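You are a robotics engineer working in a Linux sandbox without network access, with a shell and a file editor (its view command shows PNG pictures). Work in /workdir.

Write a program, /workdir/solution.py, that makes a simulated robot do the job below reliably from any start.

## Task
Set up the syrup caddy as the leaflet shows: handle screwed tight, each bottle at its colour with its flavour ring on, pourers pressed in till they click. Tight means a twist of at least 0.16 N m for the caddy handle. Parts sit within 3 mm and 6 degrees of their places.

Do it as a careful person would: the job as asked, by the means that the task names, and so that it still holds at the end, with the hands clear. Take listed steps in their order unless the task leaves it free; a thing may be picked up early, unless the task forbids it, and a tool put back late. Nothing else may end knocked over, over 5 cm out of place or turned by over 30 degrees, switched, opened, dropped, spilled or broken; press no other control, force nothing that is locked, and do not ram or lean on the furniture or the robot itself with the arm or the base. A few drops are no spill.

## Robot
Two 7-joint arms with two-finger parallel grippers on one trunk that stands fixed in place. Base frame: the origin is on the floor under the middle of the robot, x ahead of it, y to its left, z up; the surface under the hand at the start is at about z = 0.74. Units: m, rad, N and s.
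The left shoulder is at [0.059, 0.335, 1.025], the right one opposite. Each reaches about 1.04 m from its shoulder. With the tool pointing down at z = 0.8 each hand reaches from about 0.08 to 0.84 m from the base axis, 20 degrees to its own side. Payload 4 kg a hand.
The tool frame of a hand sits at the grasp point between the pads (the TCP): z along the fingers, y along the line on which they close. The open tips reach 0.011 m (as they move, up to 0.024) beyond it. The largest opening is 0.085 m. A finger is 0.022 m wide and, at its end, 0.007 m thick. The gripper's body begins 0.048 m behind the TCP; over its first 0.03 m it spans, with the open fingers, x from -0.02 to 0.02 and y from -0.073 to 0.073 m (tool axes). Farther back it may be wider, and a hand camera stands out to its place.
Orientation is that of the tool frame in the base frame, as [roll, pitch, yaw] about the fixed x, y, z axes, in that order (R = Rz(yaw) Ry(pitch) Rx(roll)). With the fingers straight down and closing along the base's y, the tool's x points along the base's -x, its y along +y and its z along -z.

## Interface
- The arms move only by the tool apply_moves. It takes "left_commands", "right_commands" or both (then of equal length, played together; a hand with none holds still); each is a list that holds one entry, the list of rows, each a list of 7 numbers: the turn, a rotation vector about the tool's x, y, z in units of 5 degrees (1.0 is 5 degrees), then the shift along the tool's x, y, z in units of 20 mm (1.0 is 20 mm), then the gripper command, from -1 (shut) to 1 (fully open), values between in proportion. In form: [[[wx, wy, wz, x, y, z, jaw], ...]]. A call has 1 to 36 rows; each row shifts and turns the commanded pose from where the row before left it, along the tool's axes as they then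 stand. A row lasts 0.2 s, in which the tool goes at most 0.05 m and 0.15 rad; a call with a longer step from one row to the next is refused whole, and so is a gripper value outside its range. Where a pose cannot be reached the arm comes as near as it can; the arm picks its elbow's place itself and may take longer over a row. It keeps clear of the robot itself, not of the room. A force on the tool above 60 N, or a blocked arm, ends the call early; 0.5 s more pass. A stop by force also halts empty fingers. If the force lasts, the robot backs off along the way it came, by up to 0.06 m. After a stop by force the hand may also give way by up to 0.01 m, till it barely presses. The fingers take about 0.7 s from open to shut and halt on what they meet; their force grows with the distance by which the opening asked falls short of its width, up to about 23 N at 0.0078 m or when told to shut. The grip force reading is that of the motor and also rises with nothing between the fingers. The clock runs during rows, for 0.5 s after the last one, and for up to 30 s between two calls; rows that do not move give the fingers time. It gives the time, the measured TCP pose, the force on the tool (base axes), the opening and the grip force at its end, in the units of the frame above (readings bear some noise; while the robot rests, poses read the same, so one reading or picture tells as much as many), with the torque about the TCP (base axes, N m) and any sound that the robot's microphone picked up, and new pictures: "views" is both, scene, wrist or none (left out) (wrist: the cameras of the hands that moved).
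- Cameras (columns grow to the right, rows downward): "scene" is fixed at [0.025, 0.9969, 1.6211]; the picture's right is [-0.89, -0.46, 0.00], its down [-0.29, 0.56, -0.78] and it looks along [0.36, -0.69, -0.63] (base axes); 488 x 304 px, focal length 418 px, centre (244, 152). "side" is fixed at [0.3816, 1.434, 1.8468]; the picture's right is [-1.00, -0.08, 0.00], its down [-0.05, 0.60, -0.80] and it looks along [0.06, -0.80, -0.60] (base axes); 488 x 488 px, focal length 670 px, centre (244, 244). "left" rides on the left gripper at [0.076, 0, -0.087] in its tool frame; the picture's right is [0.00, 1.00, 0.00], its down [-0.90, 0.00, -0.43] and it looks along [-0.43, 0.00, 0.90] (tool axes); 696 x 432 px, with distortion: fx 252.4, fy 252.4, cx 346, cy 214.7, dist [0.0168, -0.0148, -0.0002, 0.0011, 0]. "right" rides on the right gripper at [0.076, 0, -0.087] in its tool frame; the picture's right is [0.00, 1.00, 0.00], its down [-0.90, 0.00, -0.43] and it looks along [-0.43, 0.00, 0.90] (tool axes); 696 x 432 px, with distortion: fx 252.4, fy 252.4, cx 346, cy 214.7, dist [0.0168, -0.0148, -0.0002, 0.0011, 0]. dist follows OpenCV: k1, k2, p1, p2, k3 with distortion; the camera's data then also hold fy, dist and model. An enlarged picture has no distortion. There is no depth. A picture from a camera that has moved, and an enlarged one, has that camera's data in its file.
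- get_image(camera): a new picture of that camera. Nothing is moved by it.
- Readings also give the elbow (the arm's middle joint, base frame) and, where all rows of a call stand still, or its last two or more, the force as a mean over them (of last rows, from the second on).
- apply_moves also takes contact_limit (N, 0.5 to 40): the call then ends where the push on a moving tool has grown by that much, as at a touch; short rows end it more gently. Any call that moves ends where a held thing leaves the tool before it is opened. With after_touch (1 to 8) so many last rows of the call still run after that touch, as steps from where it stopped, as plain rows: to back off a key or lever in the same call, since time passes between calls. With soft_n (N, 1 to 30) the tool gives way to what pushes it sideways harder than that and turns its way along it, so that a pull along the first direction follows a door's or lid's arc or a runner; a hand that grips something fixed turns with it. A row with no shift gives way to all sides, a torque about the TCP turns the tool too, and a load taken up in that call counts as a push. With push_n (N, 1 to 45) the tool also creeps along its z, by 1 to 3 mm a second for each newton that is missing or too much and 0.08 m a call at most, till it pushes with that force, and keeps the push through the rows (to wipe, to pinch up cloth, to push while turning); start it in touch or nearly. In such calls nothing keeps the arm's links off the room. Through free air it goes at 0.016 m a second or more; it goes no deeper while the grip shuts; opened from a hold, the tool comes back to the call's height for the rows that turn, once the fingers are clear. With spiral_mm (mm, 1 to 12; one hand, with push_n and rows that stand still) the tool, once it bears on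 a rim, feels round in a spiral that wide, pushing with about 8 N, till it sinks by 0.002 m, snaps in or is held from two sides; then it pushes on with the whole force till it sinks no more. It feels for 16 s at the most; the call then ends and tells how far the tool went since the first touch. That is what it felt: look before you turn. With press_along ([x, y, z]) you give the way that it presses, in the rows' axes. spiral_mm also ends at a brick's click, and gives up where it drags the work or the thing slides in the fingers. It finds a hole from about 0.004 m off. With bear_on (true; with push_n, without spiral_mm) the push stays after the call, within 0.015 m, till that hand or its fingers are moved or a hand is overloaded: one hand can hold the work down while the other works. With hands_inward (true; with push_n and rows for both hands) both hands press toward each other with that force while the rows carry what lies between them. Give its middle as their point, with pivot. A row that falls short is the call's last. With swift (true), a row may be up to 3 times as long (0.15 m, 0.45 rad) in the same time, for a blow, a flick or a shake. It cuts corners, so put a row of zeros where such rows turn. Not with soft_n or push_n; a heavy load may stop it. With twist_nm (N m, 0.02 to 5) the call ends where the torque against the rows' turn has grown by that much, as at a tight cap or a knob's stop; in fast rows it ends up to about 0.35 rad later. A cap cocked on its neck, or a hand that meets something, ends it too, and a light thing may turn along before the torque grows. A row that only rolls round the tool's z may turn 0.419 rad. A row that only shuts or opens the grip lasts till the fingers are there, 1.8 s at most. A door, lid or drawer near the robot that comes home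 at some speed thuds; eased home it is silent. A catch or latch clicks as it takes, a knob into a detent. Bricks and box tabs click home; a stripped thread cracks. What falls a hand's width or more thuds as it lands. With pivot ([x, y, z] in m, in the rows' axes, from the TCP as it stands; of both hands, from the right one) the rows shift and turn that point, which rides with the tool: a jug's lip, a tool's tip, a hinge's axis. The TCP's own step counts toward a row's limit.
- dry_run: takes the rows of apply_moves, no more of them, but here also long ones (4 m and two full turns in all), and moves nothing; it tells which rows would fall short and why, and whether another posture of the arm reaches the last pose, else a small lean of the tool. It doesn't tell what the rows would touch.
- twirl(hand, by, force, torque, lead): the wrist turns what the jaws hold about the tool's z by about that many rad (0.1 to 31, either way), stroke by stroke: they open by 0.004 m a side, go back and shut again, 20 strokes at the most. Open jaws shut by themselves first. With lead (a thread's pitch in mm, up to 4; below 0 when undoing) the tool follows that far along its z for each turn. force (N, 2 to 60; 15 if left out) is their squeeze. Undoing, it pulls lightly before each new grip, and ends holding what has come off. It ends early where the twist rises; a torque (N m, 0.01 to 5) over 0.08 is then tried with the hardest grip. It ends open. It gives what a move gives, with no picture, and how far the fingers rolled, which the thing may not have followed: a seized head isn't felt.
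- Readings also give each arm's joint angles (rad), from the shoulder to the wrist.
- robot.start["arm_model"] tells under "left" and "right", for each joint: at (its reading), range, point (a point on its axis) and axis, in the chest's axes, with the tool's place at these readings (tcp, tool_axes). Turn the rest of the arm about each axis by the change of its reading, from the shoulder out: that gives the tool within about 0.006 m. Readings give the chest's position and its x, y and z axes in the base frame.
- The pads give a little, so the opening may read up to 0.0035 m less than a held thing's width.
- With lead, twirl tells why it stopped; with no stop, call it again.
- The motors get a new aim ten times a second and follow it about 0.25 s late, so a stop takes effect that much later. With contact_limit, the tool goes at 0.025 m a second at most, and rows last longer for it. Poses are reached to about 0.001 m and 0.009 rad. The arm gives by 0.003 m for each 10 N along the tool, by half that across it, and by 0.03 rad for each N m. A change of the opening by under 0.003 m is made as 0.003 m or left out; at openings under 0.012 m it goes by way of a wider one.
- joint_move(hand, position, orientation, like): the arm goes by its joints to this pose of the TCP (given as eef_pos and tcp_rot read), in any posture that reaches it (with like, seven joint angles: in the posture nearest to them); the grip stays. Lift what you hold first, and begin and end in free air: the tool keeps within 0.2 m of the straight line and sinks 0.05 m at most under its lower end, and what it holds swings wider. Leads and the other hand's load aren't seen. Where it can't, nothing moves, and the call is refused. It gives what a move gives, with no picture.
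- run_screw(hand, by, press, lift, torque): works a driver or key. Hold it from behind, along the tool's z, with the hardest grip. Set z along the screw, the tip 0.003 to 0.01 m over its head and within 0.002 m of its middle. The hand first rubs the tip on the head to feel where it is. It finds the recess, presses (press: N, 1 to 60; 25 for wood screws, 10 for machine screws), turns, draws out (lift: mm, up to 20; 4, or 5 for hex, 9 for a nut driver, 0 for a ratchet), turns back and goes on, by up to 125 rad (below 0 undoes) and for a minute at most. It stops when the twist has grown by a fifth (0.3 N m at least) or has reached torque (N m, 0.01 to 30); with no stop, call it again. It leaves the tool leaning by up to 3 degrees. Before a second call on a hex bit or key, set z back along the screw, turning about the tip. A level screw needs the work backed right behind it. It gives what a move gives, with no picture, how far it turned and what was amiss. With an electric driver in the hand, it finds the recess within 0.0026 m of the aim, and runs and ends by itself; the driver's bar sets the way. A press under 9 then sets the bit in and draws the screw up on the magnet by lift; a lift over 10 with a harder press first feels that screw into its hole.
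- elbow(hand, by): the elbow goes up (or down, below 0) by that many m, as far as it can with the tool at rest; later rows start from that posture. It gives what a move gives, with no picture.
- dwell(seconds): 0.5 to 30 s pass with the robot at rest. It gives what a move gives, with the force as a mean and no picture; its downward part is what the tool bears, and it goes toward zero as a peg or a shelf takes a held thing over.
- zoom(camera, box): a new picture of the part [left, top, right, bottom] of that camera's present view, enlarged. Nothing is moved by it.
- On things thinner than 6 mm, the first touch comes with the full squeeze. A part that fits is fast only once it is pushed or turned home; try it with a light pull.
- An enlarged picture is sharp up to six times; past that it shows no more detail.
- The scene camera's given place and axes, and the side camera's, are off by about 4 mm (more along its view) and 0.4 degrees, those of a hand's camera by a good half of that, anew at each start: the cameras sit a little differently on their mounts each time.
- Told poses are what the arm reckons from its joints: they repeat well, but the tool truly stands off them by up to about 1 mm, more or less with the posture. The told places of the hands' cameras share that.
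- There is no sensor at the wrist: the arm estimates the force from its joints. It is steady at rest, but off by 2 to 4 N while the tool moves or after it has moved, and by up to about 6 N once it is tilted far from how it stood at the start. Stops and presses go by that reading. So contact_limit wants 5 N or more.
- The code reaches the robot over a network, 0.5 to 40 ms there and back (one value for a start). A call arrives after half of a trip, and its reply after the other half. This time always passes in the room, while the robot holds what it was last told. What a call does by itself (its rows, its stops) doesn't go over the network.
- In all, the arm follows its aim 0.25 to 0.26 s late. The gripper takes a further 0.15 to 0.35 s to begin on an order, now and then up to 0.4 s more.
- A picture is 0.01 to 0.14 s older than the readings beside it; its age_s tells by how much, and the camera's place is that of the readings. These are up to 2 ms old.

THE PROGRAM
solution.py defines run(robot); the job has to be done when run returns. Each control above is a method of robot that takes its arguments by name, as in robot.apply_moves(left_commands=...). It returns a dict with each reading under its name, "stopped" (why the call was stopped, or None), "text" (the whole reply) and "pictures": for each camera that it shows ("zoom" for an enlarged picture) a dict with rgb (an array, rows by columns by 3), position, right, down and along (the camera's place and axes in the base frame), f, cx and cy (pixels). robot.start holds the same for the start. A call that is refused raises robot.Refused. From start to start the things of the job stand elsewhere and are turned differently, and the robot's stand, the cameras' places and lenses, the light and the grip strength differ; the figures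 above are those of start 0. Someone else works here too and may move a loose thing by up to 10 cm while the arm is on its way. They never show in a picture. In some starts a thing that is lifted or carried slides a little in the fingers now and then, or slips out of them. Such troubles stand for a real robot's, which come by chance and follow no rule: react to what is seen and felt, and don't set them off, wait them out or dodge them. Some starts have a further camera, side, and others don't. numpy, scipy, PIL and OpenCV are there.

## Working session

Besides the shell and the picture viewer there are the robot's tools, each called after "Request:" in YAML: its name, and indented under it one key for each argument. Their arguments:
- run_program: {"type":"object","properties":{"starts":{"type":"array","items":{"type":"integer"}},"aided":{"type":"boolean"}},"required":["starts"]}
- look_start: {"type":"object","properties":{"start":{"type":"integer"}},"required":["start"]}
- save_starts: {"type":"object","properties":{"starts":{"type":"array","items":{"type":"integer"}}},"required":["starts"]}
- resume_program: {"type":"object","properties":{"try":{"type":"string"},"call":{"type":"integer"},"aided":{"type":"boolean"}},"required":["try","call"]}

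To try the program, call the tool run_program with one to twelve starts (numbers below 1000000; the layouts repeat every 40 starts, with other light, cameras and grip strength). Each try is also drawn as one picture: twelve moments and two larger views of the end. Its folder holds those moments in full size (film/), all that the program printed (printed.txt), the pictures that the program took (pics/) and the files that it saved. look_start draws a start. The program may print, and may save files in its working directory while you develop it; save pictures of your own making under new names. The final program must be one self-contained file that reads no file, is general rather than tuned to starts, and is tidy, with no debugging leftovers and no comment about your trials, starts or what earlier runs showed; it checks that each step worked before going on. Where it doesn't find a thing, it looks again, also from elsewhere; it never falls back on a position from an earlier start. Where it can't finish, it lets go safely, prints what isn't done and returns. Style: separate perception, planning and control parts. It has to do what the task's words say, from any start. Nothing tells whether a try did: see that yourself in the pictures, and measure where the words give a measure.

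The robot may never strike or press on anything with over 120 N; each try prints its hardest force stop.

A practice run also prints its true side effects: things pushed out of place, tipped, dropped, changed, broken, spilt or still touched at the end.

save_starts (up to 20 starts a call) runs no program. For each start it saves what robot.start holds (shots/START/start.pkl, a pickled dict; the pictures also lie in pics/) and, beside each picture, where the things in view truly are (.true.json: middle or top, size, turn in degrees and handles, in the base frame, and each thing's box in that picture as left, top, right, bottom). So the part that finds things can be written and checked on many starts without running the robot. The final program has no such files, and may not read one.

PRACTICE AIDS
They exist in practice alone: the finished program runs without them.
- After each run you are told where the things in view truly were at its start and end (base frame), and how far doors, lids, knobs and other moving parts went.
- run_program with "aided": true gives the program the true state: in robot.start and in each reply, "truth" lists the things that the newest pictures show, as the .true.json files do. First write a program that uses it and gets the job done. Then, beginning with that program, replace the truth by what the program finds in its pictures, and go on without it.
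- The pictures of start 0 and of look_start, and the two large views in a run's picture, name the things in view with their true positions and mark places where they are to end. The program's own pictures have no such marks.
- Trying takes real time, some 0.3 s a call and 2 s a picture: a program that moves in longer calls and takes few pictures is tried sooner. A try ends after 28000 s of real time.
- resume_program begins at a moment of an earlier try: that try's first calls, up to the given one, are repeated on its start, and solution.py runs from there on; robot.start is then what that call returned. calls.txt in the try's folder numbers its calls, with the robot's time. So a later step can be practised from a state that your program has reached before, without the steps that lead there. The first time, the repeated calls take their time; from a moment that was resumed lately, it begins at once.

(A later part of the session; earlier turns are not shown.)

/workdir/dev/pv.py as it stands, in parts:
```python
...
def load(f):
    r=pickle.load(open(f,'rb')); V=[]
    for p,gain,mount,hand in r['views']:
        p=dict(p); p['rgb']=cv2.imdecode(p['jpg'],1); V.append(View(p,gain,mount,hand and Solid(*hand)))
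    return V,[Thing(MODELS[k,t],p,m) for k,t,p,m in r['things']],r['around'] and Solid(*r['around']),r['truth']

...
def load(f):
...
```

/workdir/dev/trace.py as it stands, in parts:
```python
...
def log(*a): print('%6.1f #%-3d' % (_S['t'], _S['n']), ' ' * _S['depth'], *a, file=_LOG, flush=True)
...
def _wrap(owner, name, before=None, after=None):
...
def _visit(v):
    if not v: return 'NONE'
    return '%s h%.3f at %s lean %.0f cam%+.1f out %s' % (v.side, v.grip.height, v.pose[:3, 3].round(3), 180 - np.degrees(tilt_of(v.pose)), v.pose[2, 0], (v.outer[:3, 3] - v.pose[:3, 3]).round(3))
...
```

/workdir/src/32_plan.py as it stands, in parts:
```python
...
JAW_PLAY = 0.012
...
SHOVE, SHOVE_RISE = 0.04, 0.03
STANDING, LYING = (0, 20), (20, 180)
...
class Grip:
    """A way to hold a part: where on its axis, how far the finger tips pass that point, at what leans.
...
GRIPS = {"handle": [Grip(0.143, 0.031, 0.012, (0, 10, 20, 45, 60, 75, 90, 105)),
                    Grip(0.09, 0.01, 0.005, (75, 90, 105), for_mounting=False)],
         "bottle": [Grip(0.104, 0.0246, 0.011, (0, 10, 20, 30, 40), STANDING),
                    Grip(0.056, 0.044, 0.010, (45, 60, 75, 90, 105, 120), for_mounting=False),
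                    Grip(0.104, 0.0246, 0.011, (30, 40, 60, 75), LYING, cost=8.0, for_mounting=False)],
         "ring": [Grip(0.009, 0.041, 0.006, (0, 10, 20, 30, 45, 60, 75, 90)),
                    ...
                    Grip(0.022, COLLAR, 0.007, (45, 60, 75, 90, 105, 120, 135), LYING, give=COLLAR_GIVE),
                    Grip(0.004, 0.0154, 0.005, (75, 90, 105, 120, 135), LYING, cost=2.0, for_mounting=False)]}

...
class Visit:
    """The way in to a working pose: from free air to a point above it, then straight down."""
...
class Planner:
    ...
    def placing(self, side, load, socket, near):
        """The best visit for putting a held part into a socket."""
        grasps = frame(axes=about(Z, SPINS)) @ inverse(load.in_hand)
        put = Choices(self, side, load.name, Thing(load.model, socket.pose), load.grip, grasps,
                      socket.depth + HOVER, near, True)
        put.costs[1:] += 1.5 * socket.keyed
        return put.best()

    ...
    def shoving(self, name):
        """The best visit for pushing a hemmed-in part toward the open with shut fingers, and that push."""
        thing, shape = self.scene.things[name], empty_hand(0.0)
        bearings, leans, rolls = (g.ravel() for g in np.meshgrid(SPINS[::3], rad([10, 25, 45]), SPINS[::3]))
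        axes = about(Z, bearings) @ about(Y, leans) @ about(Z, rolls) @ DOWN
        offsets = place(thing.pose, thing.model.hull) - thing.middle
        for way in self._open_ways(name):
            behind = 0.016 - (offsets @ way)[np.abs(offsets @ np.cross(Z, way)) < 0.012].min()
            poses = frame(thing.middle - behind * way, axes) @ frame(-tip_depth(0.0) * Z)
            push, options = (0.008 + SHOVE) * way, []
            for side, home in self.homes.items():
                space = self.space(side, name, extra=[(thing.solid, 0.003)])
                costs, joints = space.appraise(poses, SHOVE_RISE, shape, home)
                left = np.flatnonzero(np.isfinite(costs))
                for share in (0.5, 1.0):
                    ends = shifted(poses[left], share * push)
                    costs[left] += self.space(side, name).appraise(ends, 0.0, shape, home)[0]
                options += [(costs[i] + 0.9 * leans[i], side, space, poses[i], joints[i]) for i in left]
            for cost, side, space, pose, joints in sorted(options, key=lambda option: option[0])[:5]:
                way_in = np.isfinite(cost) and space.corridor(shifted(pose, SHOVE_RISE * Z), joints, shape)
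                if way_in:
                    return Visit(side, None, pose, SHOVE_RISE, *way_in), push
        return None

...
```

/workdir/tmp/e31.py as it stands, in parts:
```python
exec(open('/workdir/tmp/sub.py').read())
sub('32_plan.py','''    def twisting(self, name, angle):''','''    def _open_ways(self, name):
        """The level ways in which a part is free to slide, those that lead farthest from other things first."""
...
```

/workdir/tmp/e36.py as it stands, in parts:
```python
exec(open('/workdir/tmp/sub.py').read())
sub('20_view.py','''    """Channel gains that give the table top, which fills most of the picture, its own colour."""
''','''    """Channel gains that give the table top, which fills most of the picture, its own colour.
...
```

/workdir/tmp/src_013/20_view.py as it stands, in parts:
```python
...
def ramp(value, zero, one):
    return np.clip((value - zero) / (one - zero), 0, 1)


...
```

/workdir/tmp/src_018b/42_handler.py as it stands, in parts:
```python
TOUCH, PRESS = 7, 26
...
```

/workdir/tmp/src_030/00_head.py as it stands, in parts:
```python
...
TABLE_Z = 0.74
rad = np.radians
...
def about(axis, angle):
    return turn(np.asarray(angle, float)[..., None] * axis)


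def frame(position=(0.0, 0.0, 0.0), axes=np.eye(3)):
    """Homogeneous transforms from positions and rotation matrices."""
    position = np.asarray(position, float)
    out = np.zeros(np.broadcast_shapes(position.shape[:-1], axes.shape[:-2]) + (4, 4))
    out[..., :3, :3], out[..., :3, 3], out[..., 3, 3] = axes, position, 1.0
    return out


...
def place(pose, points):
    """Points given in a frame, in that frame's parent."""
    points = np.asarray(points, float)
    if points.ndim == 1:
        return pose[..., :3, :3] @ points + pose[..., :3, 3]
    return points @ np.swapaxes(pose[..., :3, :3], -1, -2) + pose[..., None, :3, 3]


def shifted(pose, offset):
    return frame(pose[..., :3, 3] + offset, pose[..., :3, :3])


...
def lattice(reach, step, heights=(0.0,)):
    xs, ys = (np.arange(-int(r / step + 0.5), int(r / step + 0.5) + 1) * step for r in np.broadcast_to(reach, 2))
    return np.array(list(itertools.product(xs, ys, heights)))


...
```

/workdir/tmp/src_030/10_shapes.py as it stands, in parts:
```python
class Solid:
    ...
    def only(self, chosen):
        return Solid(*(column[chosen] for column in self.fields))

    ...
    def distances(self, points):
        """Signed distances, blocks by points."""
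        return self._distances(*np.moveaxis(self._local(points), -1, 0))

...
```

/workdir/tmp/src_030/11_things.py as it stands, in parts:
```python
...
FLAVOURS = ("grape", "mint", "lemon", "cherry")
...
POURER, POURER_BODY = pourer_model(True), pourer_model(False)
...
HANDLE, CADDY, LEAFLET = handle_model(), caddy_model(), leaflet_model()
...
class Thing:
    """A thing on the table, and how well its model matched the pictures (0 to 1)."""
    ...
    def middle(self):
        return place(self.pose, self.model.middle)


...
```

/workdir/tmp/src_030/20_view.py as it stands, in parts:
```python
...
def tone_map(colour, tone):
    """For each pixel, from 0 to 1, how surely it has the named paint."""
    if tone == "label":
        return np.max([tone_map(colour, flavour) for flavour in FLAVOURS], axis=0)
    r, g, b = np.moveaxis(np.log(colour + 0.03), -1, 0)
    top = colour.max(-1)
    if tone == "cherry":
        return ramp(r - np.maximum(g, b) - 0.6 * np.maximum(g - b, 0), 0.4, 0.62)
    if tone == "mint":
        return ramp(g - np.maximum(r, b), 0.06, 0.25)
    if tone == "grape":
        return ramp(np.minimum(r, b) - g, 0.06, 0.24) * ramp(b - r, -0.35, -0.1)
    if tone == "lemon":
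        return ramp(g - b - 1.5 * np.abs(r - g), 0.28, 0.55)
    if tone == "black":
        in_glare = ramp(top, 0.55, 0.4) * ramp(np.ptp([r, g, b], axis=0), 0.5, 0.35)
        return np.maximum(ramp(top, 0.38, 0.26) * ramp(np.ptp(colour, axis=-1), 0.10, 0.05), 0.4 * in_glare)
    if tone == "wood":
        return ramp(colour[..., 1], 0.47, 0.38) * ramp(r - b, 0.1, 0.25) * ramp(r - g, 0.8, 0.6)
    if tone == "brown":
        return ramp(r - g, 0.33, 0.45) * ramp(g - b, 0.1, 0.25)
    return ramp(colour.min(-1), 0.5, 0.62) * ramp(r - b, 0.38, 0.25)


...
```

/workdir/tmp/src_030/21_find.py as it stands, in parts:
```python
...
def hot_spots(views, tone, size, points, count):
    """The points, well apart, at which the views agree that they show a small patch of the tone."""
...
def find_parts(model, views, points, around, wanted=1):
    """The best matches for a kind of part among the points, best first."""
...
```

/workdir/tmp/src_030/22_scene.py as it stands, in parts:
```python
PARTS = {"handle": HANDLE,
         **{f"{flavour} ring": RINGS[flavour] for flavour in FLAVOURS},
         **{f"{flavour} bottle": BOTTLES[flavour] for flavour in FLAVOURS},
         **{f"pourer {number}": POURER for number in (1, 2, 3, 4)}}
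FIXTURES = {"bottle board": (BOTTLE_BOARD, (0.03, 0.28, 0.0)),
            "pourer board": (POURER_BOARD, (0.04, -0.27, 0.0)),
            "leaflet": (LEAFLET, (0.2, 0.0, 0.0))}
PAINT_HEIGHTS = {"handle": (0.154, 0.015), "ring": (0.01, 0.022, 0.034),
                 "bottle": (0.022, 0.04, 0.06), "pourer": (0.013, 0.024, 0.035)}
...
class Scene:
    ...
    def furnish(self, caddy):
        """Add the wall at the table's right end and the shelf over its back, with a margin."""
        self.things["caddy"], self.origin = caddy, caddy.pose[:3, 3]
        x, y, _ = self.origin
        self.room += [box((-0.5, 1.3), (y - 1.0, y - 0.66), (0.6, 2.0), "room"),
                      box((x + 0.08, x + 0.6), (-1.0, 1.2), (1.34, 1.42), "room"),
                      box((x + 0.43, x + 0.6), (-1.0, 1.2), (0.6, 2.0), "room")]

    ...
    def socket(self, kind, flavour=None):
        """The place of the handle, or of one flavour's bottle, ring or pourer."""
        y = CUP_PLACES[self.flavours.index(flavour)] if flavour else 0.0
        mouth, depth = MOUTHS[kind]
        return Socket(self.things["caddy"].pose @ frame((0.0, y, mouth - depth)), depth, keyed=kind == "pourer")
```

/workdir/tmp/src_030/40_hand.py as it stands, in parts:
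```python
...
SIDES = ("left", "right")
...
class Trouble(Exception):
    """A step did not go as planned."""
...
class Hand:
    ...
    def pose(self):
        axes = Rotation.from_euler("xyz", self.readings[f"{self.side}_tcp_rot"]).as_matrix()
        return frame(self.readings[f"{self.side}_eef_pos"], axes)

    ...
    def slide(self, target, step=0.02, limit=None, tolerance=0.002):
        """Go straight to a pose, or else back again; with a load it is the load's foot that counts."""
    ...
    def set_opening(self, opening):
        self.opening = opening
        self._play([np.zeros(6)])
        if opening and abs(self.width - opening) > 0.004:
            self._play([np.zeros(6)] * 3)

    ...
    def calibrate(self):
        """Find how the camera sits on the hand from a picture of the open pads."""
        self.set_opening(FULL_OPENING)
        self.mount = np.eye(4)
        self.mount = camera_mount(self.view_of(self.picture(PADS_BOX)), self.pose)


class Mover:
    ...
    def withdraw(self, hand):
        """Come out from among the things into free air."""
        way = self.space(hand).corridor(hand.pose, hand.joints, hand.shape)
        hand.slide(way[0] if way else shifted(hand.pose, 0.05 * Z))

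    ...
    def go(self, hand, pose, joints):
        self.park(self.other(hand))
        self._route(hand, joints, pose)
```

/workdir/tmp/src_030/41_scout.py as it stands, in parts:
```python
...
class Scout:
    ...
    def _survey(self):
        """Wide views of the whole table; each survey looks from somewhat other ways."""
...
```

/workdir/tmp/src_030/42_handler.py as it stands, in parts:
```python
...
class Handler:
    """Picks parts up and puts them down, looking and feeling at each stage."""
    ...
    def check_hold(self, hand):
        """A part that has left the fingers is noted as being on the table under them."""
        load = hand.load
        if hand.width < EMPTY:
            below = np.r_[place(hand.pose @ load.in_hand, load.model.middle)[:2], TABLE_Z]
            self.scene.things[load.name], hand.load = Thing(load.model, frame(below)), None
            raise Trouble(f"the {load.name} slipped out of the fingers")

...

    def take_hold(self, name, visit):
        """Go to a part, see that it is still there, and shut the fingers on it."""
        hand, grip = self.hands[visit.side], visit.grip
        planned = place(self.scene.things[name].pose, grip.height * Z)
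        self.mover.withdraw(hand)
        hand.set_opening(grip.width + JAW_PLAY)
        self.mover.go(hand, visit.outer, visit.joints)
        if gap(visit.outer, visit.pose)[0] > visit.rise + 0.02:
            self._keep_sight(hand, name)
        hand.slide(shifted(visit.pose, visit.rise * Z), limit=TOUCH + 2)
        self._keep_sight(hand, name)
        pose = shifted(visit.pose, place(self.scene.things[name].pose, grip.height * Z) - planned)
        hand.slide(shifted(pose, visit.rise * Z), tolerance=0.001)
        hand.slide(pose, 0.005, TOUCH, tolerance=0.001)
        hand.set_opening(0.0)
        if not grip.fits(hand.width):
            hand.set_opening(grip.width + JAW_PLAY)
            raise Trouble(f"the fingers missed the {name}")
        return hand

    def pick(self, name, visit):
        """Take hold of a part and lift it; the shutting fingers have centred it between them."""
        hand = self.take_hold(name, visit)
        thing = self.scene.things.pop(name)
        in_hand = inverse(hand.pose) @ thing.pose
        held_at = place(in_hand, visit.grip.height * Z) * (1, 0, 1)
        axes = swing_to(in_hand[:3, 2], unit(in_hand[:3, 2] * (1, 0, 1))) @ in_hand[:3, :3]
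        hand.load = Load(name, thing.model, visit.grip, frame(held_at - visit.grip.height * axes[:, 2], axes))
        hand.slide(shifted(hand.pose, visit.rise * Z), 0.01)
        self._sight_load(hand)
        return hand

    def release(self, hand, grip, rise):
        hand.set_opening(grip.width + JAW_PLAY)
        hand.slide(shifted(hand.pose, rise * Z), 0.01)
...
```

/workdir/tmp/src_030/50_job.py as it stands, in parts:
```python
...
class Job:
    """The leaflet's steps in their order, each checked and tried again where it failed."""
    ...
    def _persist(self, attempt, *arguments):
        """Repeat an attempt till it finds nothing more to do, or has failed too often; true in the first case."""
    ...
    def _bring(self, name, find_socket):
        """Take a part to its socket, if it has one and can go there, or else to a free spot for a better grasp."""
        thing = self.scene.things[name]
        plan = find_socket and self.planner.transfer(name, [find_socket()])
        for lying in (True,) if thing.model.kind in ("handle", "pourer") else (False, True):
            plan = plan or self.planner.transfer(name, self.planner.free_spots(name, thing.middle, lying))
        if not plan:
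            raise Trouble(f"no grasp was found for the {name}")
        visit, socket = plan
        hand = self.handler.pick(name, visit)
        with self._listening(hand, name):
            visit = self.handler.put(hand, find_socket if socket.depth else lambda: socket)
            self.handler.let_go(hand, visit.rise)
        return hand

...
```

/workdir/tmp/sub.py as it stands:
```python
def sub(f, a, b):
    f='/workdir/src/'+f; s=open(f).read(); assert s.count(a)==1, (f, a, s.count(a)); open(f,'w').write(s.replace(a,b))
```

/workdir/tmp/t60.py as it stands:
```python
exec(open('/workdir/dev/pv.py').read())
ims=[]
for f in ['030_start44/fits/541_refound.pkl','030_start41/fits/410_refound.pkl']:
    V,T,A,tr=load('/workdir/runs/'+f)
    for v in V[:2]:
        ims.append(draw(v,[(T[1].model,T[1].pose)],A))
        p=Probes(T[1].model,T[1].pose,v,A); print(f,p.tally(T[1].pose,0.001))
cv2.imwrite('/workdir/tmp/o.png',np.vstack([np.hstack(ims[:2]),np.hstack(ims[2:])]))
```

```bash
cd /workdir; export OMP_NUM_THREADS=1 OPENBLAS_NUM_THREADS=1; cat > tmp/e32.py <<'E'
exec(open('/workdir/tmp/sub.py').read())
sub('32_plan.py','''                    return Visit(side, None, pose, SHOVE_RISE, *way_in), push''','''                    return Visit(side, Grip(thing.model.middle[2], 0.0, 0.0, ()), pose, SHOVE_RISE, *way_in), push''')
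sub('32_plan.py','''LYING, cost=2.0, for_mounting=False)]}''','''LYING, cost=2.0, for_mounting=False),
                    Grip(0.046, 0.0075, 0.004, (45, 60, 75, 90, 105), LYING, cost=4.0, for_mounting=False)]}''')
sub('42_handler.py','''    def take_hold(self, name, visit):
        """Go to a part, see that it is still there, and shut the fingers on it."""
        hand, grip = self.hands[visit.side], visit.grip
        planned = place(self.scene.things[name].pose, grip.height * Z)
        self.mover.withdraw(hand)
        hand.set_opening(grip.width + JAW_PLAY)
''','''    def _reach(self, name, visit, opening):
        """Go to a part, see that it is still there, and lower the fingers to it."""
        hand, grip = self.hands[visit.side], visit.grip
        planned = place(self.scene.things[name].pose, grip.height * Z)
        self.mover.withdraw(hand)
        hand.set_opening(opening)
''')
sub('42_handler.py','''        hand.slide(pose, 0.005, TOUCH, tolerance=0.001)
        hand.set_opening(0.0)
''','''        hand.slide(pose, 0.005, TOUCH, tolerance=0.001)
        return hand

    def shove(self, name):
        """Push a part that cannot be grasped where it lies a little way toward the open."""
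        plan = self.planner.shoving(name)
        if plan:
            visit, push = plan
            hand = self._reach(name, visit, 0.0)
            start, thing = hand.pose, self.scene.things[name]
            hand.push(shifted(start, push), 0.003, TOUCH)
            way = hand.pose[:3, 3] - start[:3, 3]
            thing.pose = shifted(thing.pose, way)
            hand.slide(shifted(hand.pose, visit.rise * Z - 0.2 * way), 0.01)

    def take_hold(self, name, visit):
        """Shut the fingers on a part, and check that they have met it."""
        grip = visit.grip
        hand = self._reach(name, visit, grip.width + JAW_PLAY)
        hand.set_opening(0.0)
''')
sub('50_job.py','''        if not plan:
            raise Trouble(f"no grasp was found for the {name}")''','''        if not plan:
            self.handler.shove(name)
            raise Trouble(f"no grasp was found for the {name} where it lay")''')
sub('20_view.py','ramp(r - g, 0.33, 0.45)','ramp(r - g, 0.27, 0.42)')
E
python tmp/e32.py; cat dev/build.sh; cat > tmp/t65.py <<'E'
exec(open('/workdir/dev/pv.py').read())
import os
_tm=tone_map
def old(colour,tone):
    if tone!='brown': return _tm(colour,tone)
    r, g, b = np.moveaxis(np.log(colour + 0.03), -1, 0); return ramp(r - g, 0.33, 0.45) * ramp(g - b, 0.1, 0.25)
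for d in sorted(glob.glob('/workdir/runs/030_*')+glob.glob('/workdir/runs/029_*')):
    f=sorted(glob.glob(d+'/fits/*_survey.pkl'))[0]; o=[]
    A=load(sorted(glob.glob(d+'/fits/*_refound.pkl'))[0])[2]
    A=A.only(~np.isin(A.paints,('brown',))&~((A.paints=='steel')&(A.sizes[:,0]<0.012)))
    for name,fn in (('old',old),('new',_tm)):
        tone_map=fn; V,T,_,tr=load(f)
        pts=lattice((0.3,0.52),0.005,PAINT_HEIGHTS['handle'])+(0.6,0.05,TABLE_Z); W=A.only(np.isin(A.paints,('white','label'))); pts=pts[W.distances(pts).min(0)>0.01]
        hs=hot_spots(V,'brown',0.009,pts,5); L=find_parts(HANDLE,V,pts,A)
        o.append('%s rank %d %s'%(name,np.argmin([np.linalg.norm(h-L[0].middle) for h in hs]),' ; '.join('%.2f %s'%(t.match,t.middle.round(3)) for t in L[:2])))
    print(os.path.basename(d),' | '.join(o),flush=True)
E
time timeout 570 python tmp/t65.py
```

```text
#!/bin/sh
cd /workdir
if [ "$1" = final ]; then cat src/*.py > solution.py; else cat src/*.py dev/trace.py $1 > solution.py; fi
python3 -m pyflakes solution.py 2>/dev/null; python3 -m py_compile solution.py && wc -l solution.py
029_start108 old rank 0 0.80 [0.673 0.369 0.894] ; 0.22 [ 0.655 -0.015  0.759] | new rank 2 0.81 [0.673 0.369 0.894] ; 0.38 [0.655 0.21  0.758]
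029_start109 old rank 0 0.71 [0.571 0.378 0.894] ; 0.23 [0.556 0.217 0.759] | new rank 3 0.76 [0.57  0.378 0.895] ; 0.30 [ 0.662 -0.201  0.761]
029_start112 old rank 0 0.76 [0.654 0.284 0.895] ; 0.34 [ 0.603 -0.109  0.762] | new rank 2 0.31 [ 0.744 -0.18   0.76 ] ; 0.25 [ 0.596 -0.015  0.761]
029_start17 old rank 0 0.73 [0.545 0.304 0.893] ; 0.35 [ 0.498 -0.109  0.759] | new rank 0 0.73 [0.545 0.304 0.893] ; 0.32 [ 0.498 -0.109  0.759]
029_start23 old rank 0 0.75 [0.577 0.376 0.894] ; 0.27 [0.495 0.13  0.895] | new rank 0 0.75 [0.577 0.376 0.894] ; 0.23 [0.495 0.129 0.893]
029_start24 old rank 0 0.78 [0.658 0.306 0.894] ; 0.38 [0.658 0.109 0.758] | new rank 2 0.79 [0.658 0.306 0.894] ; 0.35 [0.658 0.113 0.758]
029_start38 old rank 0 0.75 [0.685 0.273 0.895] ; 0.19 [0.658 0.113 0.757] | new rank 0 0.76 [0.685 0.273 0.895] ; 0.26 [0.658 0.114 0.758]
029_start70 old rank 0 0.72 [0.599 0.333 0.894] ; 0.20 [ 0.605 -0.064  0.76 ] | new rank 0 0.72 [0.599 0.333 0.894] ; 0.29 [0.605 0.16  0.759]
029_start82 old rank 0 0.75 [0.552 0.372 0.896] ; 0.28 [ 0.555 -0.013  0.759] | new rank 0 0.75 [0.552 0.373 0.896] ; 0.27 [0.501 0.082 0.76 ]
029_start88 old rank 0 0.73 [0.649 0.345 0.894] ; 0.30 [0.658 0.158 0.758] | new rank 3 0.28 [0.658 0.158 0.758] ; 0.24 [0.521 0.178 0.893]
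029_start89 old rank 0 0.70 [0.56  0.317 0.894] ; 0.25 [0.557 0.162 0.76 ] | new rank 0 0.70 [0.56  0.317 0.895] ; 0.25 [ 0.556 -0.063  0.759]
029_start91 old rank 0 0.78 [0.629 0.208 0.895] ; 0.27 [ 0.604 -0.051  0.76 ] | new rank 0 0.78 [0.629 0.208 0.895] ; 0.25 [0.607 0.064 0.759]
030_start112 old rank 0 0.77 [0.654 0.283 0.895] ; 0.35 [ 0.603 -0.109  0.762] | new rank 4 0.40 [0.658 0.109 0.758] ; 0.34 [ 0.743 -0.18   0.76 ]
030_start41 old rank 0 0.73 [0.679 0.424 0.895] ; 0.40 [0.656 0.26  0.758] | new rank 0 0.73 [0.679 0.424 0.895] ; 0.38 [0.656 0.259 0.759]
030_start43 old rank 0 0.75 [0.628 0.314 0.894] ; 0.24 [ 0.501 -0.257  0.762] | new rank 0 0.75 [0.628 0.314 0.894] ; 0.47 [ 0.49  -0.273  0.893]
030_start44 old rank 0 0.75 [0.625 0.317 0.894] ; 0.20 [0.607 0.162 0.758] | new rank 0 0.75 [0.625 0.317 0.894] ; 0.27 [0.606 0.162 0.758]
030_start52 old rank 0 0.78 [0.638 0.319 0.895] ; 0.42 [ 0.659 -0.059  0.757] | new rank 0 0.78 [0.638 0.319 0.895] ; 0.36 [ 0.659 -0.059  0.757]
030_start55 old rank 0 0.73 [0.556 0.371 0.895] ; 0.25 [0.5   0.082 0.76 ] | new rank 0 0.72 [0.556 0.371 0.895] ; 0.28 [0.557 0.216 0.757]
030_start56 old rank 0 0.70 [0.636 0.36  0.895] ; 0.35 [0.547 0.101 0.889] | new rank 1 0.70 [0.636 0.36  0.895] ; 0.37 [ 0.607 -0.01   0.757]
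030_start71 old rank 0 0.74 [0.553 0.362 0.896] ; 0.31 [ 0.501 -0.007  0.759] | new rank 0 0.74 [0.553 0.362 0.896] ; 0.25 [0.557 0.215 0.759]
030_start76 old rank 1 0.74 [0.649 0.326 0.895] ; 0.38 [0.657 0.159 0.759] | new rank 4 0.36 [0.657 0.159 0.759] ; 0.32 [0.553 0.232 0.882]
030_start79 old rank 0 0.78 [0.599 0.431 0.895] ; 0.26 [0.549 0.131 0.761] | new rank 2 0.78 [0.599 0.431 0.895] ; 0.26 [0.546 0.131 0.762]
030_start93 old rank 0 0.74 [0.574 0.368 0.896] ; 0.27 [0.503 0.084 0.761] | new rank 0 0.74 [0.574 0.368 0.896] ; 0.25 [0.494 0.101 0.894]
030_start98 old rank 0 0.73 [0.642 0.378 0.885] ; 0.30 [0.551 0.119 0.76 ] | new rank 0 0.76 [0.638 0.38  0.893] ; 0.31 [0.551 0.119 0.76 ]
real	3m4.627s
user	3m11.418s
sys	0m17.337s
```

```bash
cd /workdir; export OMP_NUM_THREADS=1 OPENBLAS_NUM_THREADS=1; cat > tmp/e33.py <<'E'
exec(open('/workdir/tmp/sub.py').read())
sub('20_view.py','ramp(r - g, 0.27, 0.42) * ramp(g - b, 0.1, 0.25)','np.maximum(ramp(r - g, 0.33, 0.45), 0.25 * ramp(r - g, 0.25, 0.31)) * ramp(g - b, 0.1, 0.25)')
E
python tmp/e33.py; sed -i "s/(('old',old),('new',_tm))/(('new',_tm),)/" tmp/t65.py; time timeout 570 python tmp/t65.py; python tmp/t60.py | head -2
```

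```text
029_start108 new rank 0 0.80 [0.673 0.369 0.894] ; 0.22 [0.655 0.214 0.759]
029_start109 new rank 0 0.71 [0.571 0.378 0.894] ; 0.26 [0.558 0.031 0.758]
029_start112 new rank 0 0.75 [0.654 0.284 0.895] ; 0.33 [0.604 0.016 0.76 ]
029_start17 new rank 0 0.73 [0.545 0.304 0.893] ; 0.35 [ 0.498 -0.109  0.759]
029_start23 new rank 0 0.75 [0.577 0.376 0.894] ; 0.34 [0.494 0.133 0.896]
029_start24 new rank 0 0.78 [0.658 0.306 0.894] ; 0.29 [0.604 0.019 0.762]
029_start38 new rank 0 0.76 [0.685 0.273 0.895] ; 0.26 [0.605 0.008 0.762]
029_start70 new rank 0 0.72 [0.599 0.333 0.894] ; 0.23 [0.605 0.165 0.759]
029_start82 new rank 0 0.75 [0.552 0.372 0.896] ; 0.32 [ 0.667 -0.201  0.76 ]
029_start88 new rank 0 0.72 [0.649 0.345 0.894] ; 0.27 [0.658 0.158 0.758]
029_start89 new rank 0 0.71 [0.56  0.317 0.895] ; 0.34 [0.558 0.161 0.758]
029_start91 new rank 0 0.78 [0.629 0.208 0.895] ; 0.22 [ 0.606 -0.06   0.761]
030_start112 new rank 0 0.77 [0.654 0.283 0.895] ; 0.24 [0.658 0.111 0.758]
030_start41 new rank 0 0.73 [0.679 0.424 0.895] ; 0.33 [0.656 0.259 0.758]
030_start43 new rank 0 0.75 [0.628 0.314 0.894] ; 0.26 [ 0.54  -0.135  0.762]
030_start44 new rank 0 0.75 [0.625 0.317 0.894] ; 0.29 [0.606 0.164 0.759]
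030_start52 new rank 0 0.76 [0.638 0.319 0.895] ; 0.42 [ 0.659 -0.059  0.757]
030_start55 new rank 0 0.72 [0.556 0.371 0.895] ; 0.24 [0.556 0.214 0.759]
030_start56 new rank 0 0.70 [0.636 0.36  0.895] ; 0.34 [0.547 0.101 0.889]
030_start71 new rank 0 0.74 [0.553 0.363 0.896] ; 0.29 [ 0.5   -0.007  0.758]
030_start76 new rank 1 0.73 [0.649 0.326 0.895] ; 0.44 [ 0.658 -0.059  0.757]
030_start79 new rank 0 0.78 [0.599 0.431 0.895] ; 0.26 [0.607 0.257 0.757]
030_start93 new rank 0 0.74 [0.574 0.368 0.896] ; 0.24 [0.503 0.084 0.76 ]
030_start98 new rank 0 0.77 [0.638 0.38  0.893] ; 0.30 [0.551 0.119 0.76 ]
030_start44/fits/541_refound.pkl (np.float64(86.55414536717058), np.float64(107.09150318397934), np.float32(15.854545), np.int64(71))
030_start44/fits/541_refound.pkl (np.float64(62.23040687421115), np.float64(84.80353827531236), np.float32(14.472727), np.int64(73))
real	1m31.107s
user	1m36.082s
sys	0m7.191s
```

```bash
cd /workdir; export OMP_NUM_THREADS=1 OPENBLAS_NUM_THREADS=1; sed -n 1,36p runs/030_start41/log.txt | cut -c1-160; sed -n 395,402p runs/030_start41/calls.txt | cut -c1-200; ls dev; python - <<'E'
import pickle,numpy as np
st=pickle.load(open('/workdir/shots/17/start.pkl','rb')); print(st.keys()); print(st['arm_model'])
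E
```

```text
   0.0 #0    START 08:59:35
   0.8 #2    = calibrate [-2.9  0.8 -0.2] 
   1.8 #4    = calibrate [-3.5 -2.8  4.6] 
   1.8 #4    > take_stock 
   1.8 #4     > _survey 
  31.8 #22     = followed caddy/lab m0.89 [0.6309 0.1521 0.7625] t0 h0 ERR[0.9 2.1 0.5] t0 y0 d[-0.1 -0.9  0.5] 
  31.8 #22    = _survey 8 
  31.8 #22    = _leads handle 0.73 [0.679 0.424 0.895] t0 ; 0.40 [0.604 0.043 0.761] t83 ; 0.25 [0.626 0.138 0.76 ] t85 ; 0.24 [0.656 0.263 0.758] t90 (3.9s)
  31.8 #22    = _leads grape ring 0.93 [ 0.52  -0.074  0.746] t1 ; 0.52 [0.598 0.25  0.761] t85 ; 0.33 [0.754 0.326 0.765] t166 (2.4s)
  31.8 #22    = _leads mint ring 0.92 [ 0.654 -0.267  0.746] t0 ; 0.43 [0.601 0.472 0.758] t12 ; 0.36 [0.597 0.188 0.759] t90 ; 0.22 [0.595 0.53  0.756] t83 (2.
  31.8 #22    = _leads lemon ring 0.95 [ 0.668 -0.027  0.758] t1 ; 0.43 [0.598 0.11  0.761] t96 ; 0.35 [0.743 0.495 0.76 ] t176 (2.5s)
  31.8 #22    = _leads cherry ring 0.95 [ 0.597 -0.106  0.757] t1 ; 0.56 [0.6   0.055 0.761] t102 ; 0.34 [0.536 0.375 0.76 ] t97 ; 0.27 [0.542 0.41  0.755] t18 
  31.8 #22    = _leads grape bottle 0.76 [0.747 0.33  0.799] t0 ; 0.26 [ 0.518 -0.073  0.786] t2 ; 0.24 [0.855 0.099 0.802] t92 (3.9s)
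  31.8 #22    = _leads mint bottle 0.79 [0.599 0.471 0.799] t0 ; 0.31 [ 0.651 -0.262  0.787] t6 ; 0.25 [0.895 0.2   0.797] t177 (3.8s)
  31.8 #22    = _leads lemon bottle 0.74 [0.735 0.491 0.799] t1 ; 0.36 [ 0.669 -0.029  0.788] t2 ; 0.27 [0.612 0.111 0.762] t98 (4.0s)
  31.8 #22    = _leads cherry bottle 0.74 [0.534 0.379 0.791] t0 ; 0.37 [ 0.846 -0.014  0.8  ] t90 ; 0.32 [ 0.596 -0.104  0.784] t2 ; 0.22 [0.613 0.054 0.762] t
  31.8 #22    = _leads pourer 1 0.81 [ 0.739 -0.089  0.774] t1 ; 0.80 [ 0.733 -0.143  0.773] t1 ; 0.78 [ 0.769 -0.201  0.772] t0 ; 0.69 [ 0.762 -0.022  0.773] t
  31.8 #22   = take_stock ['grape', 'mint', 'lemon', 'cherry']
    caddy caddy/lab m0.89 [0.6309 0.1521 0.7625] t0 h0 ERR[0.9 2.1 0.5] t0 y0
    bottle board board/woo m0.74 [0.6786 0.4245 0.7394] t0 h1
    pourer board board/woo m0.77 [ 0.6809 -0.1105  0.7401] t0 h-6
    leaflet leaflet/whi m0.95 [0.8343 0.1692 0.7399] t0 h-6
    handle handle/bro m0.73 [0.6786 0.4237 0.8321] t0 h2 ERR[-0.4  0.7  1.1] t0 y1
    grape ring ring/gra m0.93 [ 0.5202 -0.0738  0.7459] t1 h1 ERR[ 3.2  1.2 -1.1] t0 y120
    mint ring ring/min m0.92 [ 0.6536 -0.2672  0.7459] t0 h0 ERR[ 3.6  0.8 -1.1] t0 y-15
    lemon ring ring/lem m0.95 [ 0.6679 -0.0271  0.7577] t1 h2 ERR[ 1.9  1.9 -0.3] t0 y-7
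    cherry ring ring/che m0.95 [ 0.5969 -0.1058  0.7574] t1 h-2 ERR[ 2.9  1.2 -0.6] t0 y-83
    grape bottle bottle/gra m0.76 [0.7466 0.3304 0.8101] t0 h-7 ERR[-0.4  1.4  1.1] t0 y99
    mint bottle bottle/min m0.79 [0.5986 0.4708 0.8097] t0 h2 ERR[-0.4  1.8  0.7] t0 y-75
    lemon bottle bottle/lem m0.74 [0.7352 0.491  0.8103] t1 h-0 ERR[-0.8  1.   1.3] t0 y1
    cherry bottle bottle/che m0.74 [0.5345 0.3794 0.802 ] t0 h8 ERR[-0.5  0.4  4. ] t0 y205
    pourer 1 pourer/bla m0.81 [ 0.7392 -0.0895  0.7876] t1 h-0 ERR[ 3.2  1.5 -0.4] t0 y-7
    pourer 2 pourer/bla m0.80 [ 0.7331 -0.1435  0.7871] t1 h-1 ERR[ 4.1  1.5 -0.9] t0 y-7
    pourer 3 pourer/bla m0.78 [ 0.7689 -0.2011  0.7862] t0 h-2 ERR[ 3.9  0.9 -0.8] t0 y143
    pourer 4 pourer/bla m0.69 [ 0.7624 -0.022   0.7865] t3 h-3 ERR[ 2.4  2.  -0.5] t4 y156 (39.3s)
  31.8 #22   > _advance =================== handle None
395 942.5 s apply_moves
396 942.5 s zoom
397 947.6 s joint_move
398 953.1 s joint_move
399 959.3 s joint_move
400 959.3 s zoom
401 969.3 s joint_move
402 969.3 s zoom
aid.py
build.sh
exp1.py
exp2.py
exp3.py
flip.py
lay.py
lib0.py
lib1.py
pv.py
trace.py
dict_keys(['stopped', 'text', 'time', 'left_eef_pos', 'left_tcp_rot', 'left_contact_force', 'left_torque', 'left_grip_width', 'left_grip_force', 'left_joint angles', 'left_elbow', 'right_eef_pos', 'right_tcp_rot', 'right_contact_force', 'right_torque', 'right_grip_width', 'right_grip_force', 'right_joint angles', 'right_elbow', 'chest position', 'chest axes', 'pictures', 'arm_model'])
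{'left': {'at': [-0.07837, 0.49306, -0.66148, 1.32994, 0.29863, 1.41703, 2.57157], 'range': [[-3.05433, 3.05433], [-2.19911, 2.19911], [-3.05433, 3.05433], [0.03491, 2.53073], [-3.05433, 3.05433], [-2.04204, 2.04204], [-3.05433, 3.05433]], 'point': [[0.06, 0.33, -0.1284], [0.0596, 0.3354, 0.0], [0.1583, 0.3495, 0.1853], [0.2546, 0.352, 0.3725], [0.425, 0.2357, 0.3426], [0.5131, 0.1791, 0.3264], [0.5131, 0.1789, 0.159]], 'axis': [[0.0, 0.0, -1.0], [-0.0783, 0.9969, 0.0], [0.4718, 0.0371, 0.8809], [0.4776, 0.8291, -0.2907], [0.8323, -0.5329, -0.1525], [0.5393, 0.8421, 0.0001], [0.0006, -0.0002, -1.0]], 'slides': [False, False, False, False, False, False, False], 'tcp': [0.5132, 0.1788, 0.0169], 'tool_axes': [[-1.0, -0.0004, -0.0006], [-0.0004, 1.0, -0.0002], [0.0006, -0.0002, -1.0]]}, 'right': {'at': [-0.5791, 0.36303, -1.27584, 1.54113, 0.34784, 1.49453, 2.43683], 'range': [[-3.05433, 3.05433], [-2.19911, 2.19911], [-3.05433, 3.05433], [0.03491, 2.53073], [-3.05433, 3.05433], [-2.04204, 2.04204], [-3.05433, 3.05433]], 'point': [[0.06, -0.33, -0.1284], [0.0571, -0.3345, 0.0], [0.1161, -0.3807, 0.1967], [0.1749, -0.4169, 0.3955], [0.3294, -0.2776, 0.3819], [0.4098, -0.209, 0.3739], [0.4098, -0.2089, 0.2065]], 'axis': [[0.0, 0.0, 1.0], [0.5472, 0.837, 0.0], [-0.2973, 0.1944, -0.9348], [-0.5895, 0.7328, 0.3398], [-0.7595, -0.6461, 0.0755], [-0.6479, 0.7617, -0.0001], [-0.0006, -0.0003, 1.0]], 'slides': [False, False, False, False, False, False, False], 'tcp': [0.4099, -0.2088, 0.0644], 'tool_axes': [[-1.0, 0.0, -0.0006], [0.0, 1.0, 0.0003], [0.0006, 0.0003, -1.0]]}}
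```

```bash
cd /workdir; export OMP_NUM_THREADS=1 OPENBLAS_NUM_THREADS=1; python - <<'E'
import pickle
st=pickle.load(open('/workdir/shots/17/start.pkl','rb'))
open('/workdir/dev/h41.py','w').write('''
_ARM = %r
_GRIPS = list(GRIPS['pourer']); GRIPS['pourer'] = _GRIPS[:-1]
def _do(self):
    for hand in self.hands.values(): hand.calibrate()
    sc = self.scene; sc.furnish(Thing(CADDY, frame((0.635, 0.151, 0.74), about(Z, rad(-1)))))
    for n, p, h in (('bottle board', (0.6786, 0.4245, 0.74), 1), ('pourer board', (0.6809, -0.1105, 0.74), -6), ('leaflet', (0.8343, 0.1692, 0.74), -6)):
        sc.things[n] = Thing(FIXTURES[n][0], frame(p, about(Z, rad(h))))
    for f in FLAVOURS:
        for k in ('bottle', 'ring'): sc.things[f + ' ' + k] = Thing(PARTS[f + ' ' + k], sc.socket(k, f).pose); self.done.add((k, f))
    sc.things['handle'] = Thing(HANDLE, sc.socket('handle').pose); self.done.add(('handle', None)); self.fast.add('handle')
    for n, f in (('pourer 2', 'mint'), ('pourer 1', 'lemon')): sc.things[n] = Thing(POURER, sc.socket('pourer', f).pose); self.pourers[f] = n; self.fast.add(n); self.done.add(('pourer', f))
    sc.things['pourer 3'] = Thing(POURER, frame((0.765, -0.202, 0.751))); self.pourers['grape'] = 'pourer 4'
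    sc.things['pourer 4'] = Thing(POURER, frame((0.632, 0.302, 0.74)))
    self._persist(self._advance, 'pourer', 'grape')
Job.do = _do
_run2 = run
def run(robot):
    robot.start['arm_model'] = _ARM
    robot.start['pictures'] = {s: robot.get_image(camera=s)['pictures'][s] for s in SIDES}
    _run2(robot)
''' % st['arm_model'])
E
cat >> dev/trace.py <<'E'
_wrap(Planner, 'shoving', None, lambda r, *a: _visit(r[0]) + ' push %s' % r[1].round(3) if r else 'NONE'); _wrap(Handler, 'shove', lambda s, n: n)
E
dev/build.sh dev/h41.py
```

```text
2472 solution.py
```

Request:
resume_program:
  try: "030_start41"
  call: 398
  aided: true

```text
start 41: the program ran to its end; ended at 1188 s after 87 calls; force stops 0; side effects: none; picture: runs/031_start41/film.png
truly, at the start (base frame, m): grape syrup bottle middle [0.747, 0.329, 0.809], turned 9.0 degrees; grape flavour ring middle [0.517, -0.075, 0.747], turned 30.0 degrees; mint syrup bottle middle [0.599, 0.469, 0.809], turned -165.0 degrees; mint flavour ring middle [0.65, -0.268, 0.747], turned -105.0 degrees; lemon syrup bottle middle [0.736, 0.49, 0.809], turned -89.0 degrees; lemon flavour ring middle [0.666, -0.029, 0.758], turned -97.0 degrees; cherry syrup bottle middle [0.535, 0.379, 0.798], turned 115.0 degrees; cherry flavour ring middle [0.594, -0.107, 0.758], turned -173.0 degrees; caddy handle middle [0.679, 0.423, 0.831], turned -89.0 degrees; pourer middle [0.76, -0.024, 0.787], turned 66.0 degrees; pourer middle [0.736, -0.091, 0.788], turned -97.0 degrees; pourer middle [0.729, -0.145, 0.788], turned -97.0 degrees; pourer middle [0.765, -0.202, 0.787], turned 53.0 degrees; syrup caddy middle [0.63, 0.15, 0.762], turned -90.0 degrees; pourer board middle [0.678, -0.112, 0.754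], turned -97.0 degrees
truly, at the end (base frame, m): grape syrup bottle middle [0.637, 0.246, 0.818], turned 41.0 degrees; grape flavour ring middle [0.637, 0.246, 0.85], turned 86.0 degrees; mint syrup bottle middle [0.636, 0.19, 0.818], turned -126.0 degrees; mint flavour ring middle [0.635, 0.19, 0.85], turned -114.0 degrees; lemon syrup bottle middle [0.635, 0.11, 0.818], turned -98.0 degrees; lemon flavour ring middle [0.634, 0.109, 0.85], turned -71.0 degrees; cherry syrup bottle middle [0.633, 0.053, 0.818], turned 118.0 degrees; cherry flavour ring middle [0.633, 0.053, 0.85], turned -166.0 degrees; caddy handle middle [0.635, 0.15, 0.84], turned -117.0 degrees; pourer middle [0.637, 0.246, 0.895], turned -92.0 degrees; pourer middle [0.635, 0.11, 0.895], turned -91.0 degrees; pourer middle [0.636, 0.19, 0.895], turned -93.0 degrees; pourer middle [0.765, -0.202, 0.787], turned 53.0 degrees; bottle board middle [0.679, 0.423, 0.752], turned -89.0 degrees
Setback: no grasp was found for the pourer 4 where it lay
Setback: no way was found to put the pourer 4 in its place
Not done: grape pourer, cherry pourer
```

```bash
cd /workdir; cut -c1-220 runs/031_start41/log.txt
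```

```text
   0.0 #0    START 10:15:24
 954.6 #2    = calibrate [-1.   0.9 -0.5] 
 956.8 #4    = calibrate [-5.2 -0.8  5.4] 
 956.8 #4    > _advance =================== pourer grape
 970.7 #8     = _close_look pourer 4 pourer/bla m0.89 [0.6213 0.3111 0.7552] t89 h141 ERR[-0.7  2.1  0.2] t90 y-47 (1.1s)
 970.7 #8     = transfer NONE 
 970.7 #8     = transfer NONE (1.2s)
 970.7 #8     > shove pourer 4
 970.7 #8      = shoving left h0.022 at [0.667 0.319 0.777] lean 25 cam+0.4 out [0.   0.   0.03] push [-0.047 -0.008  0.   ] 
 987.3 #11     = followed pourer/bla m0.77 [0.6212 0.311  0.7552] t89 h139 ERR[-0.8  2.   0.2] t90 y-47 d[-0.4 -0.4  0. ] 
 989.1 #12     . apply l {'contact_limit': 7} [0.6664 0.3178 0.7778] F [-2.1, -0.5, -0.2] Tz 0.37 w 0.0 23.2 
 992.8 #13     . apply l {'contact_limit': 7} [0.6197 0.3099 0.7804] F [1.1, 1.2, 3.8] Tz 0.24 w 0.0 23.4 
 994.8 #15    !! TROUBLE in _advance no grasp was found for the pourer 4 where it lay
 994.8 #15   > make_safe 
 998.2 #17    . apply l {'contact_limit': 9} [0.628  0.3109 0.8484] F [-0.5, 0.2, -0.8] Tz 0.06 w 0.012 0.0 
 998.2 #17    > set_down 
 998.2 #17    > set_down 
 998.2 #17   > _advance =================== pourer grape
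1012.7 #21    = _close_look pourer 4 pourer/bla m0.84 [0.5893 0.3061 0.7557] t90 h142 ERR[-1.7  2.1  0.7] t90 y142 (1.1s)
1012.7 #21    = transfer NONE 
1012.7 #21    = transfer left h0.004 at [0.617 0.299 0.775] lean 33 cam+0.2 out [-0.008  0.008  0.065] -> TABLE [0.492 0.091 0.755] (1.5s)
1012.7 #21    > pick pourer 4
1025.2 #24     = followed pourer/bla m0.81 [0.5892 0.3047 0.7556] t90 h141 ERR[-1.8  0.7  0.6] t90 y142 d[-0.2 -1.5 -0. ] 
1026.9 #25     . apply l {'contact_limit': 9} [0.617  0.2994 0.8144] F [-3.5, 0.1, 1.0] Tz 0.51 w 0.0268 0.0 
1026.9 #26     = followed pourer/bla m0.79 [0.5896 0.3049 0.7556] t90 h141 ERR[-1.4  0.9  0.6] t90 y142 d[0.3 0.  0. ] 
1029.8 #28     . apply l {'contact_limit': 7} [0.6164 0.2971 0.7748] F [-1.7, 0.6, -0.6] Tz 0.38 w 0.0268 0.2 
1032.8 #31     = fit_held pourer/bla m0.47 [0.5909 0.3093 0.8026] t81 h137 ERR[2.9 3.3 9.6] t97 y117 d[-1.7  0.1 -2.9] 9.2deg 
1032.8 #31    > put 
1032.8 #31     = placing NONE 
1032.8 #31     !! TROUBLE in put no way was found to put the pourer 4 in its place
1032.8 #31   > make_safe 
1035.6 #32    . apply l {'contact_limit': 9} [0.617  0.2978 0.855 ] F [-2.4, -1.0, -0.2] Tz 0.26 w 0.0133 29.2 
1035.6 #32    > set_down 
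1035.6 #32     = placing NONE 
1035.6 #32     = placing NONE 
1035.6 #32     = placing NONE 
1035.6 #32     = placing NONE 
1035.6 #32     = placing NONE 
1035.6 #32     = placing NONE 
1045.4 #35     . apply l {'contact_limit': 9} [0.4141 0.2541 1.0499] F [-1.6, 0.6, -0.2] Tz 0.14 w 0.0133 28.5 
1057.2 #36     . apply l {'contact_limit': 7} [0.4137 0.254  0.7749] F [-0.5, -1.9, 0.7] Tz 0.3 w 0.0133 28.2 stopped in row 29 (left hand): touch
1060.3 #38    > set_down 
1060.3 #38   > _advance =================== pourer grape
1072.0 #42    = _close_look pourer 4 pourer/bla m0.82 [0.4083 0.2899 0.7556] t89 h103 ERR[-0.7  1.9  0.6] t90 y103 
1072.0 #42    = transfer left h0.022 at [0.408 0.29  0.77 ] lean 44 cam-0.7 out [0.    0.    0.039] -> caddy [0.637 0.247 0.859] (1.2s)
1072.0 #42    > pick pourer 4
1080.3 #45     = followed pourer/bla m0.81 [0.4093 0.2891 0.7555] t89 h103 ERR[0.3 1.1 0.5] t90 y103 d[ 0.9 -0.8 -0. ] 
1082.5 #46     . apply l {'contact_limit': 7} [0.409  0.2893 0.7698] F [-1.1, 0.5, 0.7] Tz 0.31 w 0.0421 0.0 
1085.5 #49     = fit_held pourer/bla m0.73 [0.4103 0.2896 0.7944] t89 h103 ERR[0.3 1.6 0.4] t90 y103 d[ 0.2  1.  -0. ] 1.3deg 
1085.5 #49    > put 
1085.5 #49     = placing left h0.022 at [0.634 0.261 0.895] lean 45 cam+0.7 out [0.    0.    0.039] 
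1085.5 #49     = route 2 legs 
1094.2 #52     = fit_held pourer/bla m0.86 [0.6365 0.2492 0.9316] t2 h-1 ERR[-1.5  1.2 -0.4] t1 y-19 d[-1.9 -0.4  1. ] 2.2deg 
1094.2 #53     = followed caddy/lab m0.87 [0.6255 0.1497 0.7623] t0 h-1 ERR[-2.5 -0.3  0.3] t0 y-1 d[-2.5 -1.4  0.3] 
1096.0 #54     . apply l {'contact_limit': 9} [0.6319 0.258  0.9301] F [-2.2, 1.0, 0.3] Tz 0.29 w 0.0291 28.5 
1096.0 #55     = fit_held pourer/bla m0.84 [0.634  0.2462 0.9265] t0 h-2 ERR[-2.   1.2 -0.5] t3 y-20 d[-0.7  0.2  0.2] 0.3deg 
1096.0 #56     = followed caddy/lab m0.90 [0.6254 0.1501 0.7627] t0 h-1 ERR[-2.6  0.1  0.7] t0 y-1 d[-0.1  0.4  0.4] 
1098.1 #57     . apply l {'contact_limit': 7} [0.6311 0.2575 0.9216] F [-1.9, 0.9, 1.0] Tz 0.39 w 0.0291 28.5 
1098.8 #58     . apply l {'contact_limit': 7} [0.6313 0.2575 0.922 ] F [-2.0, 0.9, 1.3] Tz 0.39 w 0.0291 28.7 
1102.4 #59     . apply l {'contact_limit': 7} [0.6323 0.2574 0.8998] F [-2.9, 1.1, 3.5] Tz 0.45 w 0.0291 28.0 stopped in row 15 (left hand): touch
1102.4 #59     = _lower 0.5 mm 
1110.2 #60     . apply l {'contact_limit': 26} [0.6326 0.2582 0.8921] F [-2.1, 0.5, 2.6] Tz 0.35 w 0.0296 28.7 heard: snap | stopped in row 36 (left hand): touch
1112.6 #62    = _shows_seated False 
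1112.6 #62   > _advance =================== pourer grape
1113.6 #63    = route 2 legs 
1131.8 #68    = _close_look pourer 4 pourer/bla m0.96 [0.6352 0.2472 0.8954] t0 h-18 ERR[-1.8  2.2  0.4] t0 y-19 (1.1s)
1131.8 #68    > _finish_pourer pourer 4 16.9
1131.8 #68     = twisting left h0.022 at [0.634 0.246 0.903] lean 0 cam+0.0 out [0.   0.   0.07] by 17 
1148.2 #71     = followed pourer/bla m0.90 [0.6352 0.2469 0.8957] t0 h-18 ERR[-1.8  1.9  0.7] t0 y-19 d[1.3 0.9 0. ] 
1150.5 #72     . apply l {'contact_limit': 9} [0.6335 0.246  0.9323] F [-1.1, 0.5, 0.4] Tz 0.24 w 0.0411 0.1 
1150.5 #73     = followed pourer/bla m0.91 [0.6352 0.2468 0.8957] t0 h-18 ERR[-1.8  1.8  0.7] t0 y-19 d[-0.  -0.1  0.1] 
1153.2 #75     . apply l {'contact_limit': 7} [0.6351 0.2467 0.9019] F [-1.1, 0.3, -1.1] Tz 0.29 w 0.0411 0.0 
1157.8 #79    = _shows_seated False 
1157.8 #79   > _advance =================== pourer grape
1174.8 #84    = _close_look pourer 4 pourer/bla m0.95 [0.6359 0.2484 0.8952] t0 h-1 ERR[-1.1  2.4  0.2] t0 y-2 (1.1s)
1174.8 #84   > make_safe 
1174.8 #84    > set_down 
1174.8 #84    > set_down 
1187.7 #85   END MB 257 cpu 17 wall 1012
```

```bash
cd /workdir; cat > dev/drops.py <<'E'
MAX_T, MAX_TROUBLES = 3600, 40
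_put = Handler.put; _dropped = set(); _rng = []
def _putdrop(self, hand, find_socket):
    if not _rng: _rng.append(np.random.default_rng(int(abs(self.scene.origin[1]) * 1e7)))
    r, load = _rng[0], hand.load
    if load.model.kind in ('ring', 'pourer') and find_socket().depth and load.name not in _dropped:
        _dropped.add(load.name)
        if r.random() < (0.85 if load.model.kind == 'pourer' else 0.4):
            visit = self.planner.placing(hand.side, load, find_socket(), hand.joints)
            if visit:
                self.mover.go(hand, visit.outer, visit.joints)
                hand.slide(shifted(hand.pose, 0.05 * Z))
                hand.push(shifted(hand.pose, np.array([r.choice([-1, 1]) * r.uniform(0.035, 0.075), r.uniform(-0.06, 0.06), 0])), 0.02)
                log('DROP', load.name); hand.set_opening(hand.width + 0.015); hand.set_opening(0.0); self.check_hold(hand)
    return _put(self, hand, find_socket)
Handler.put = _putdrop
E
dev/build.sh dev/drops.py; cp -r src tmp/src_032
```

```text
2467 solution.py
```

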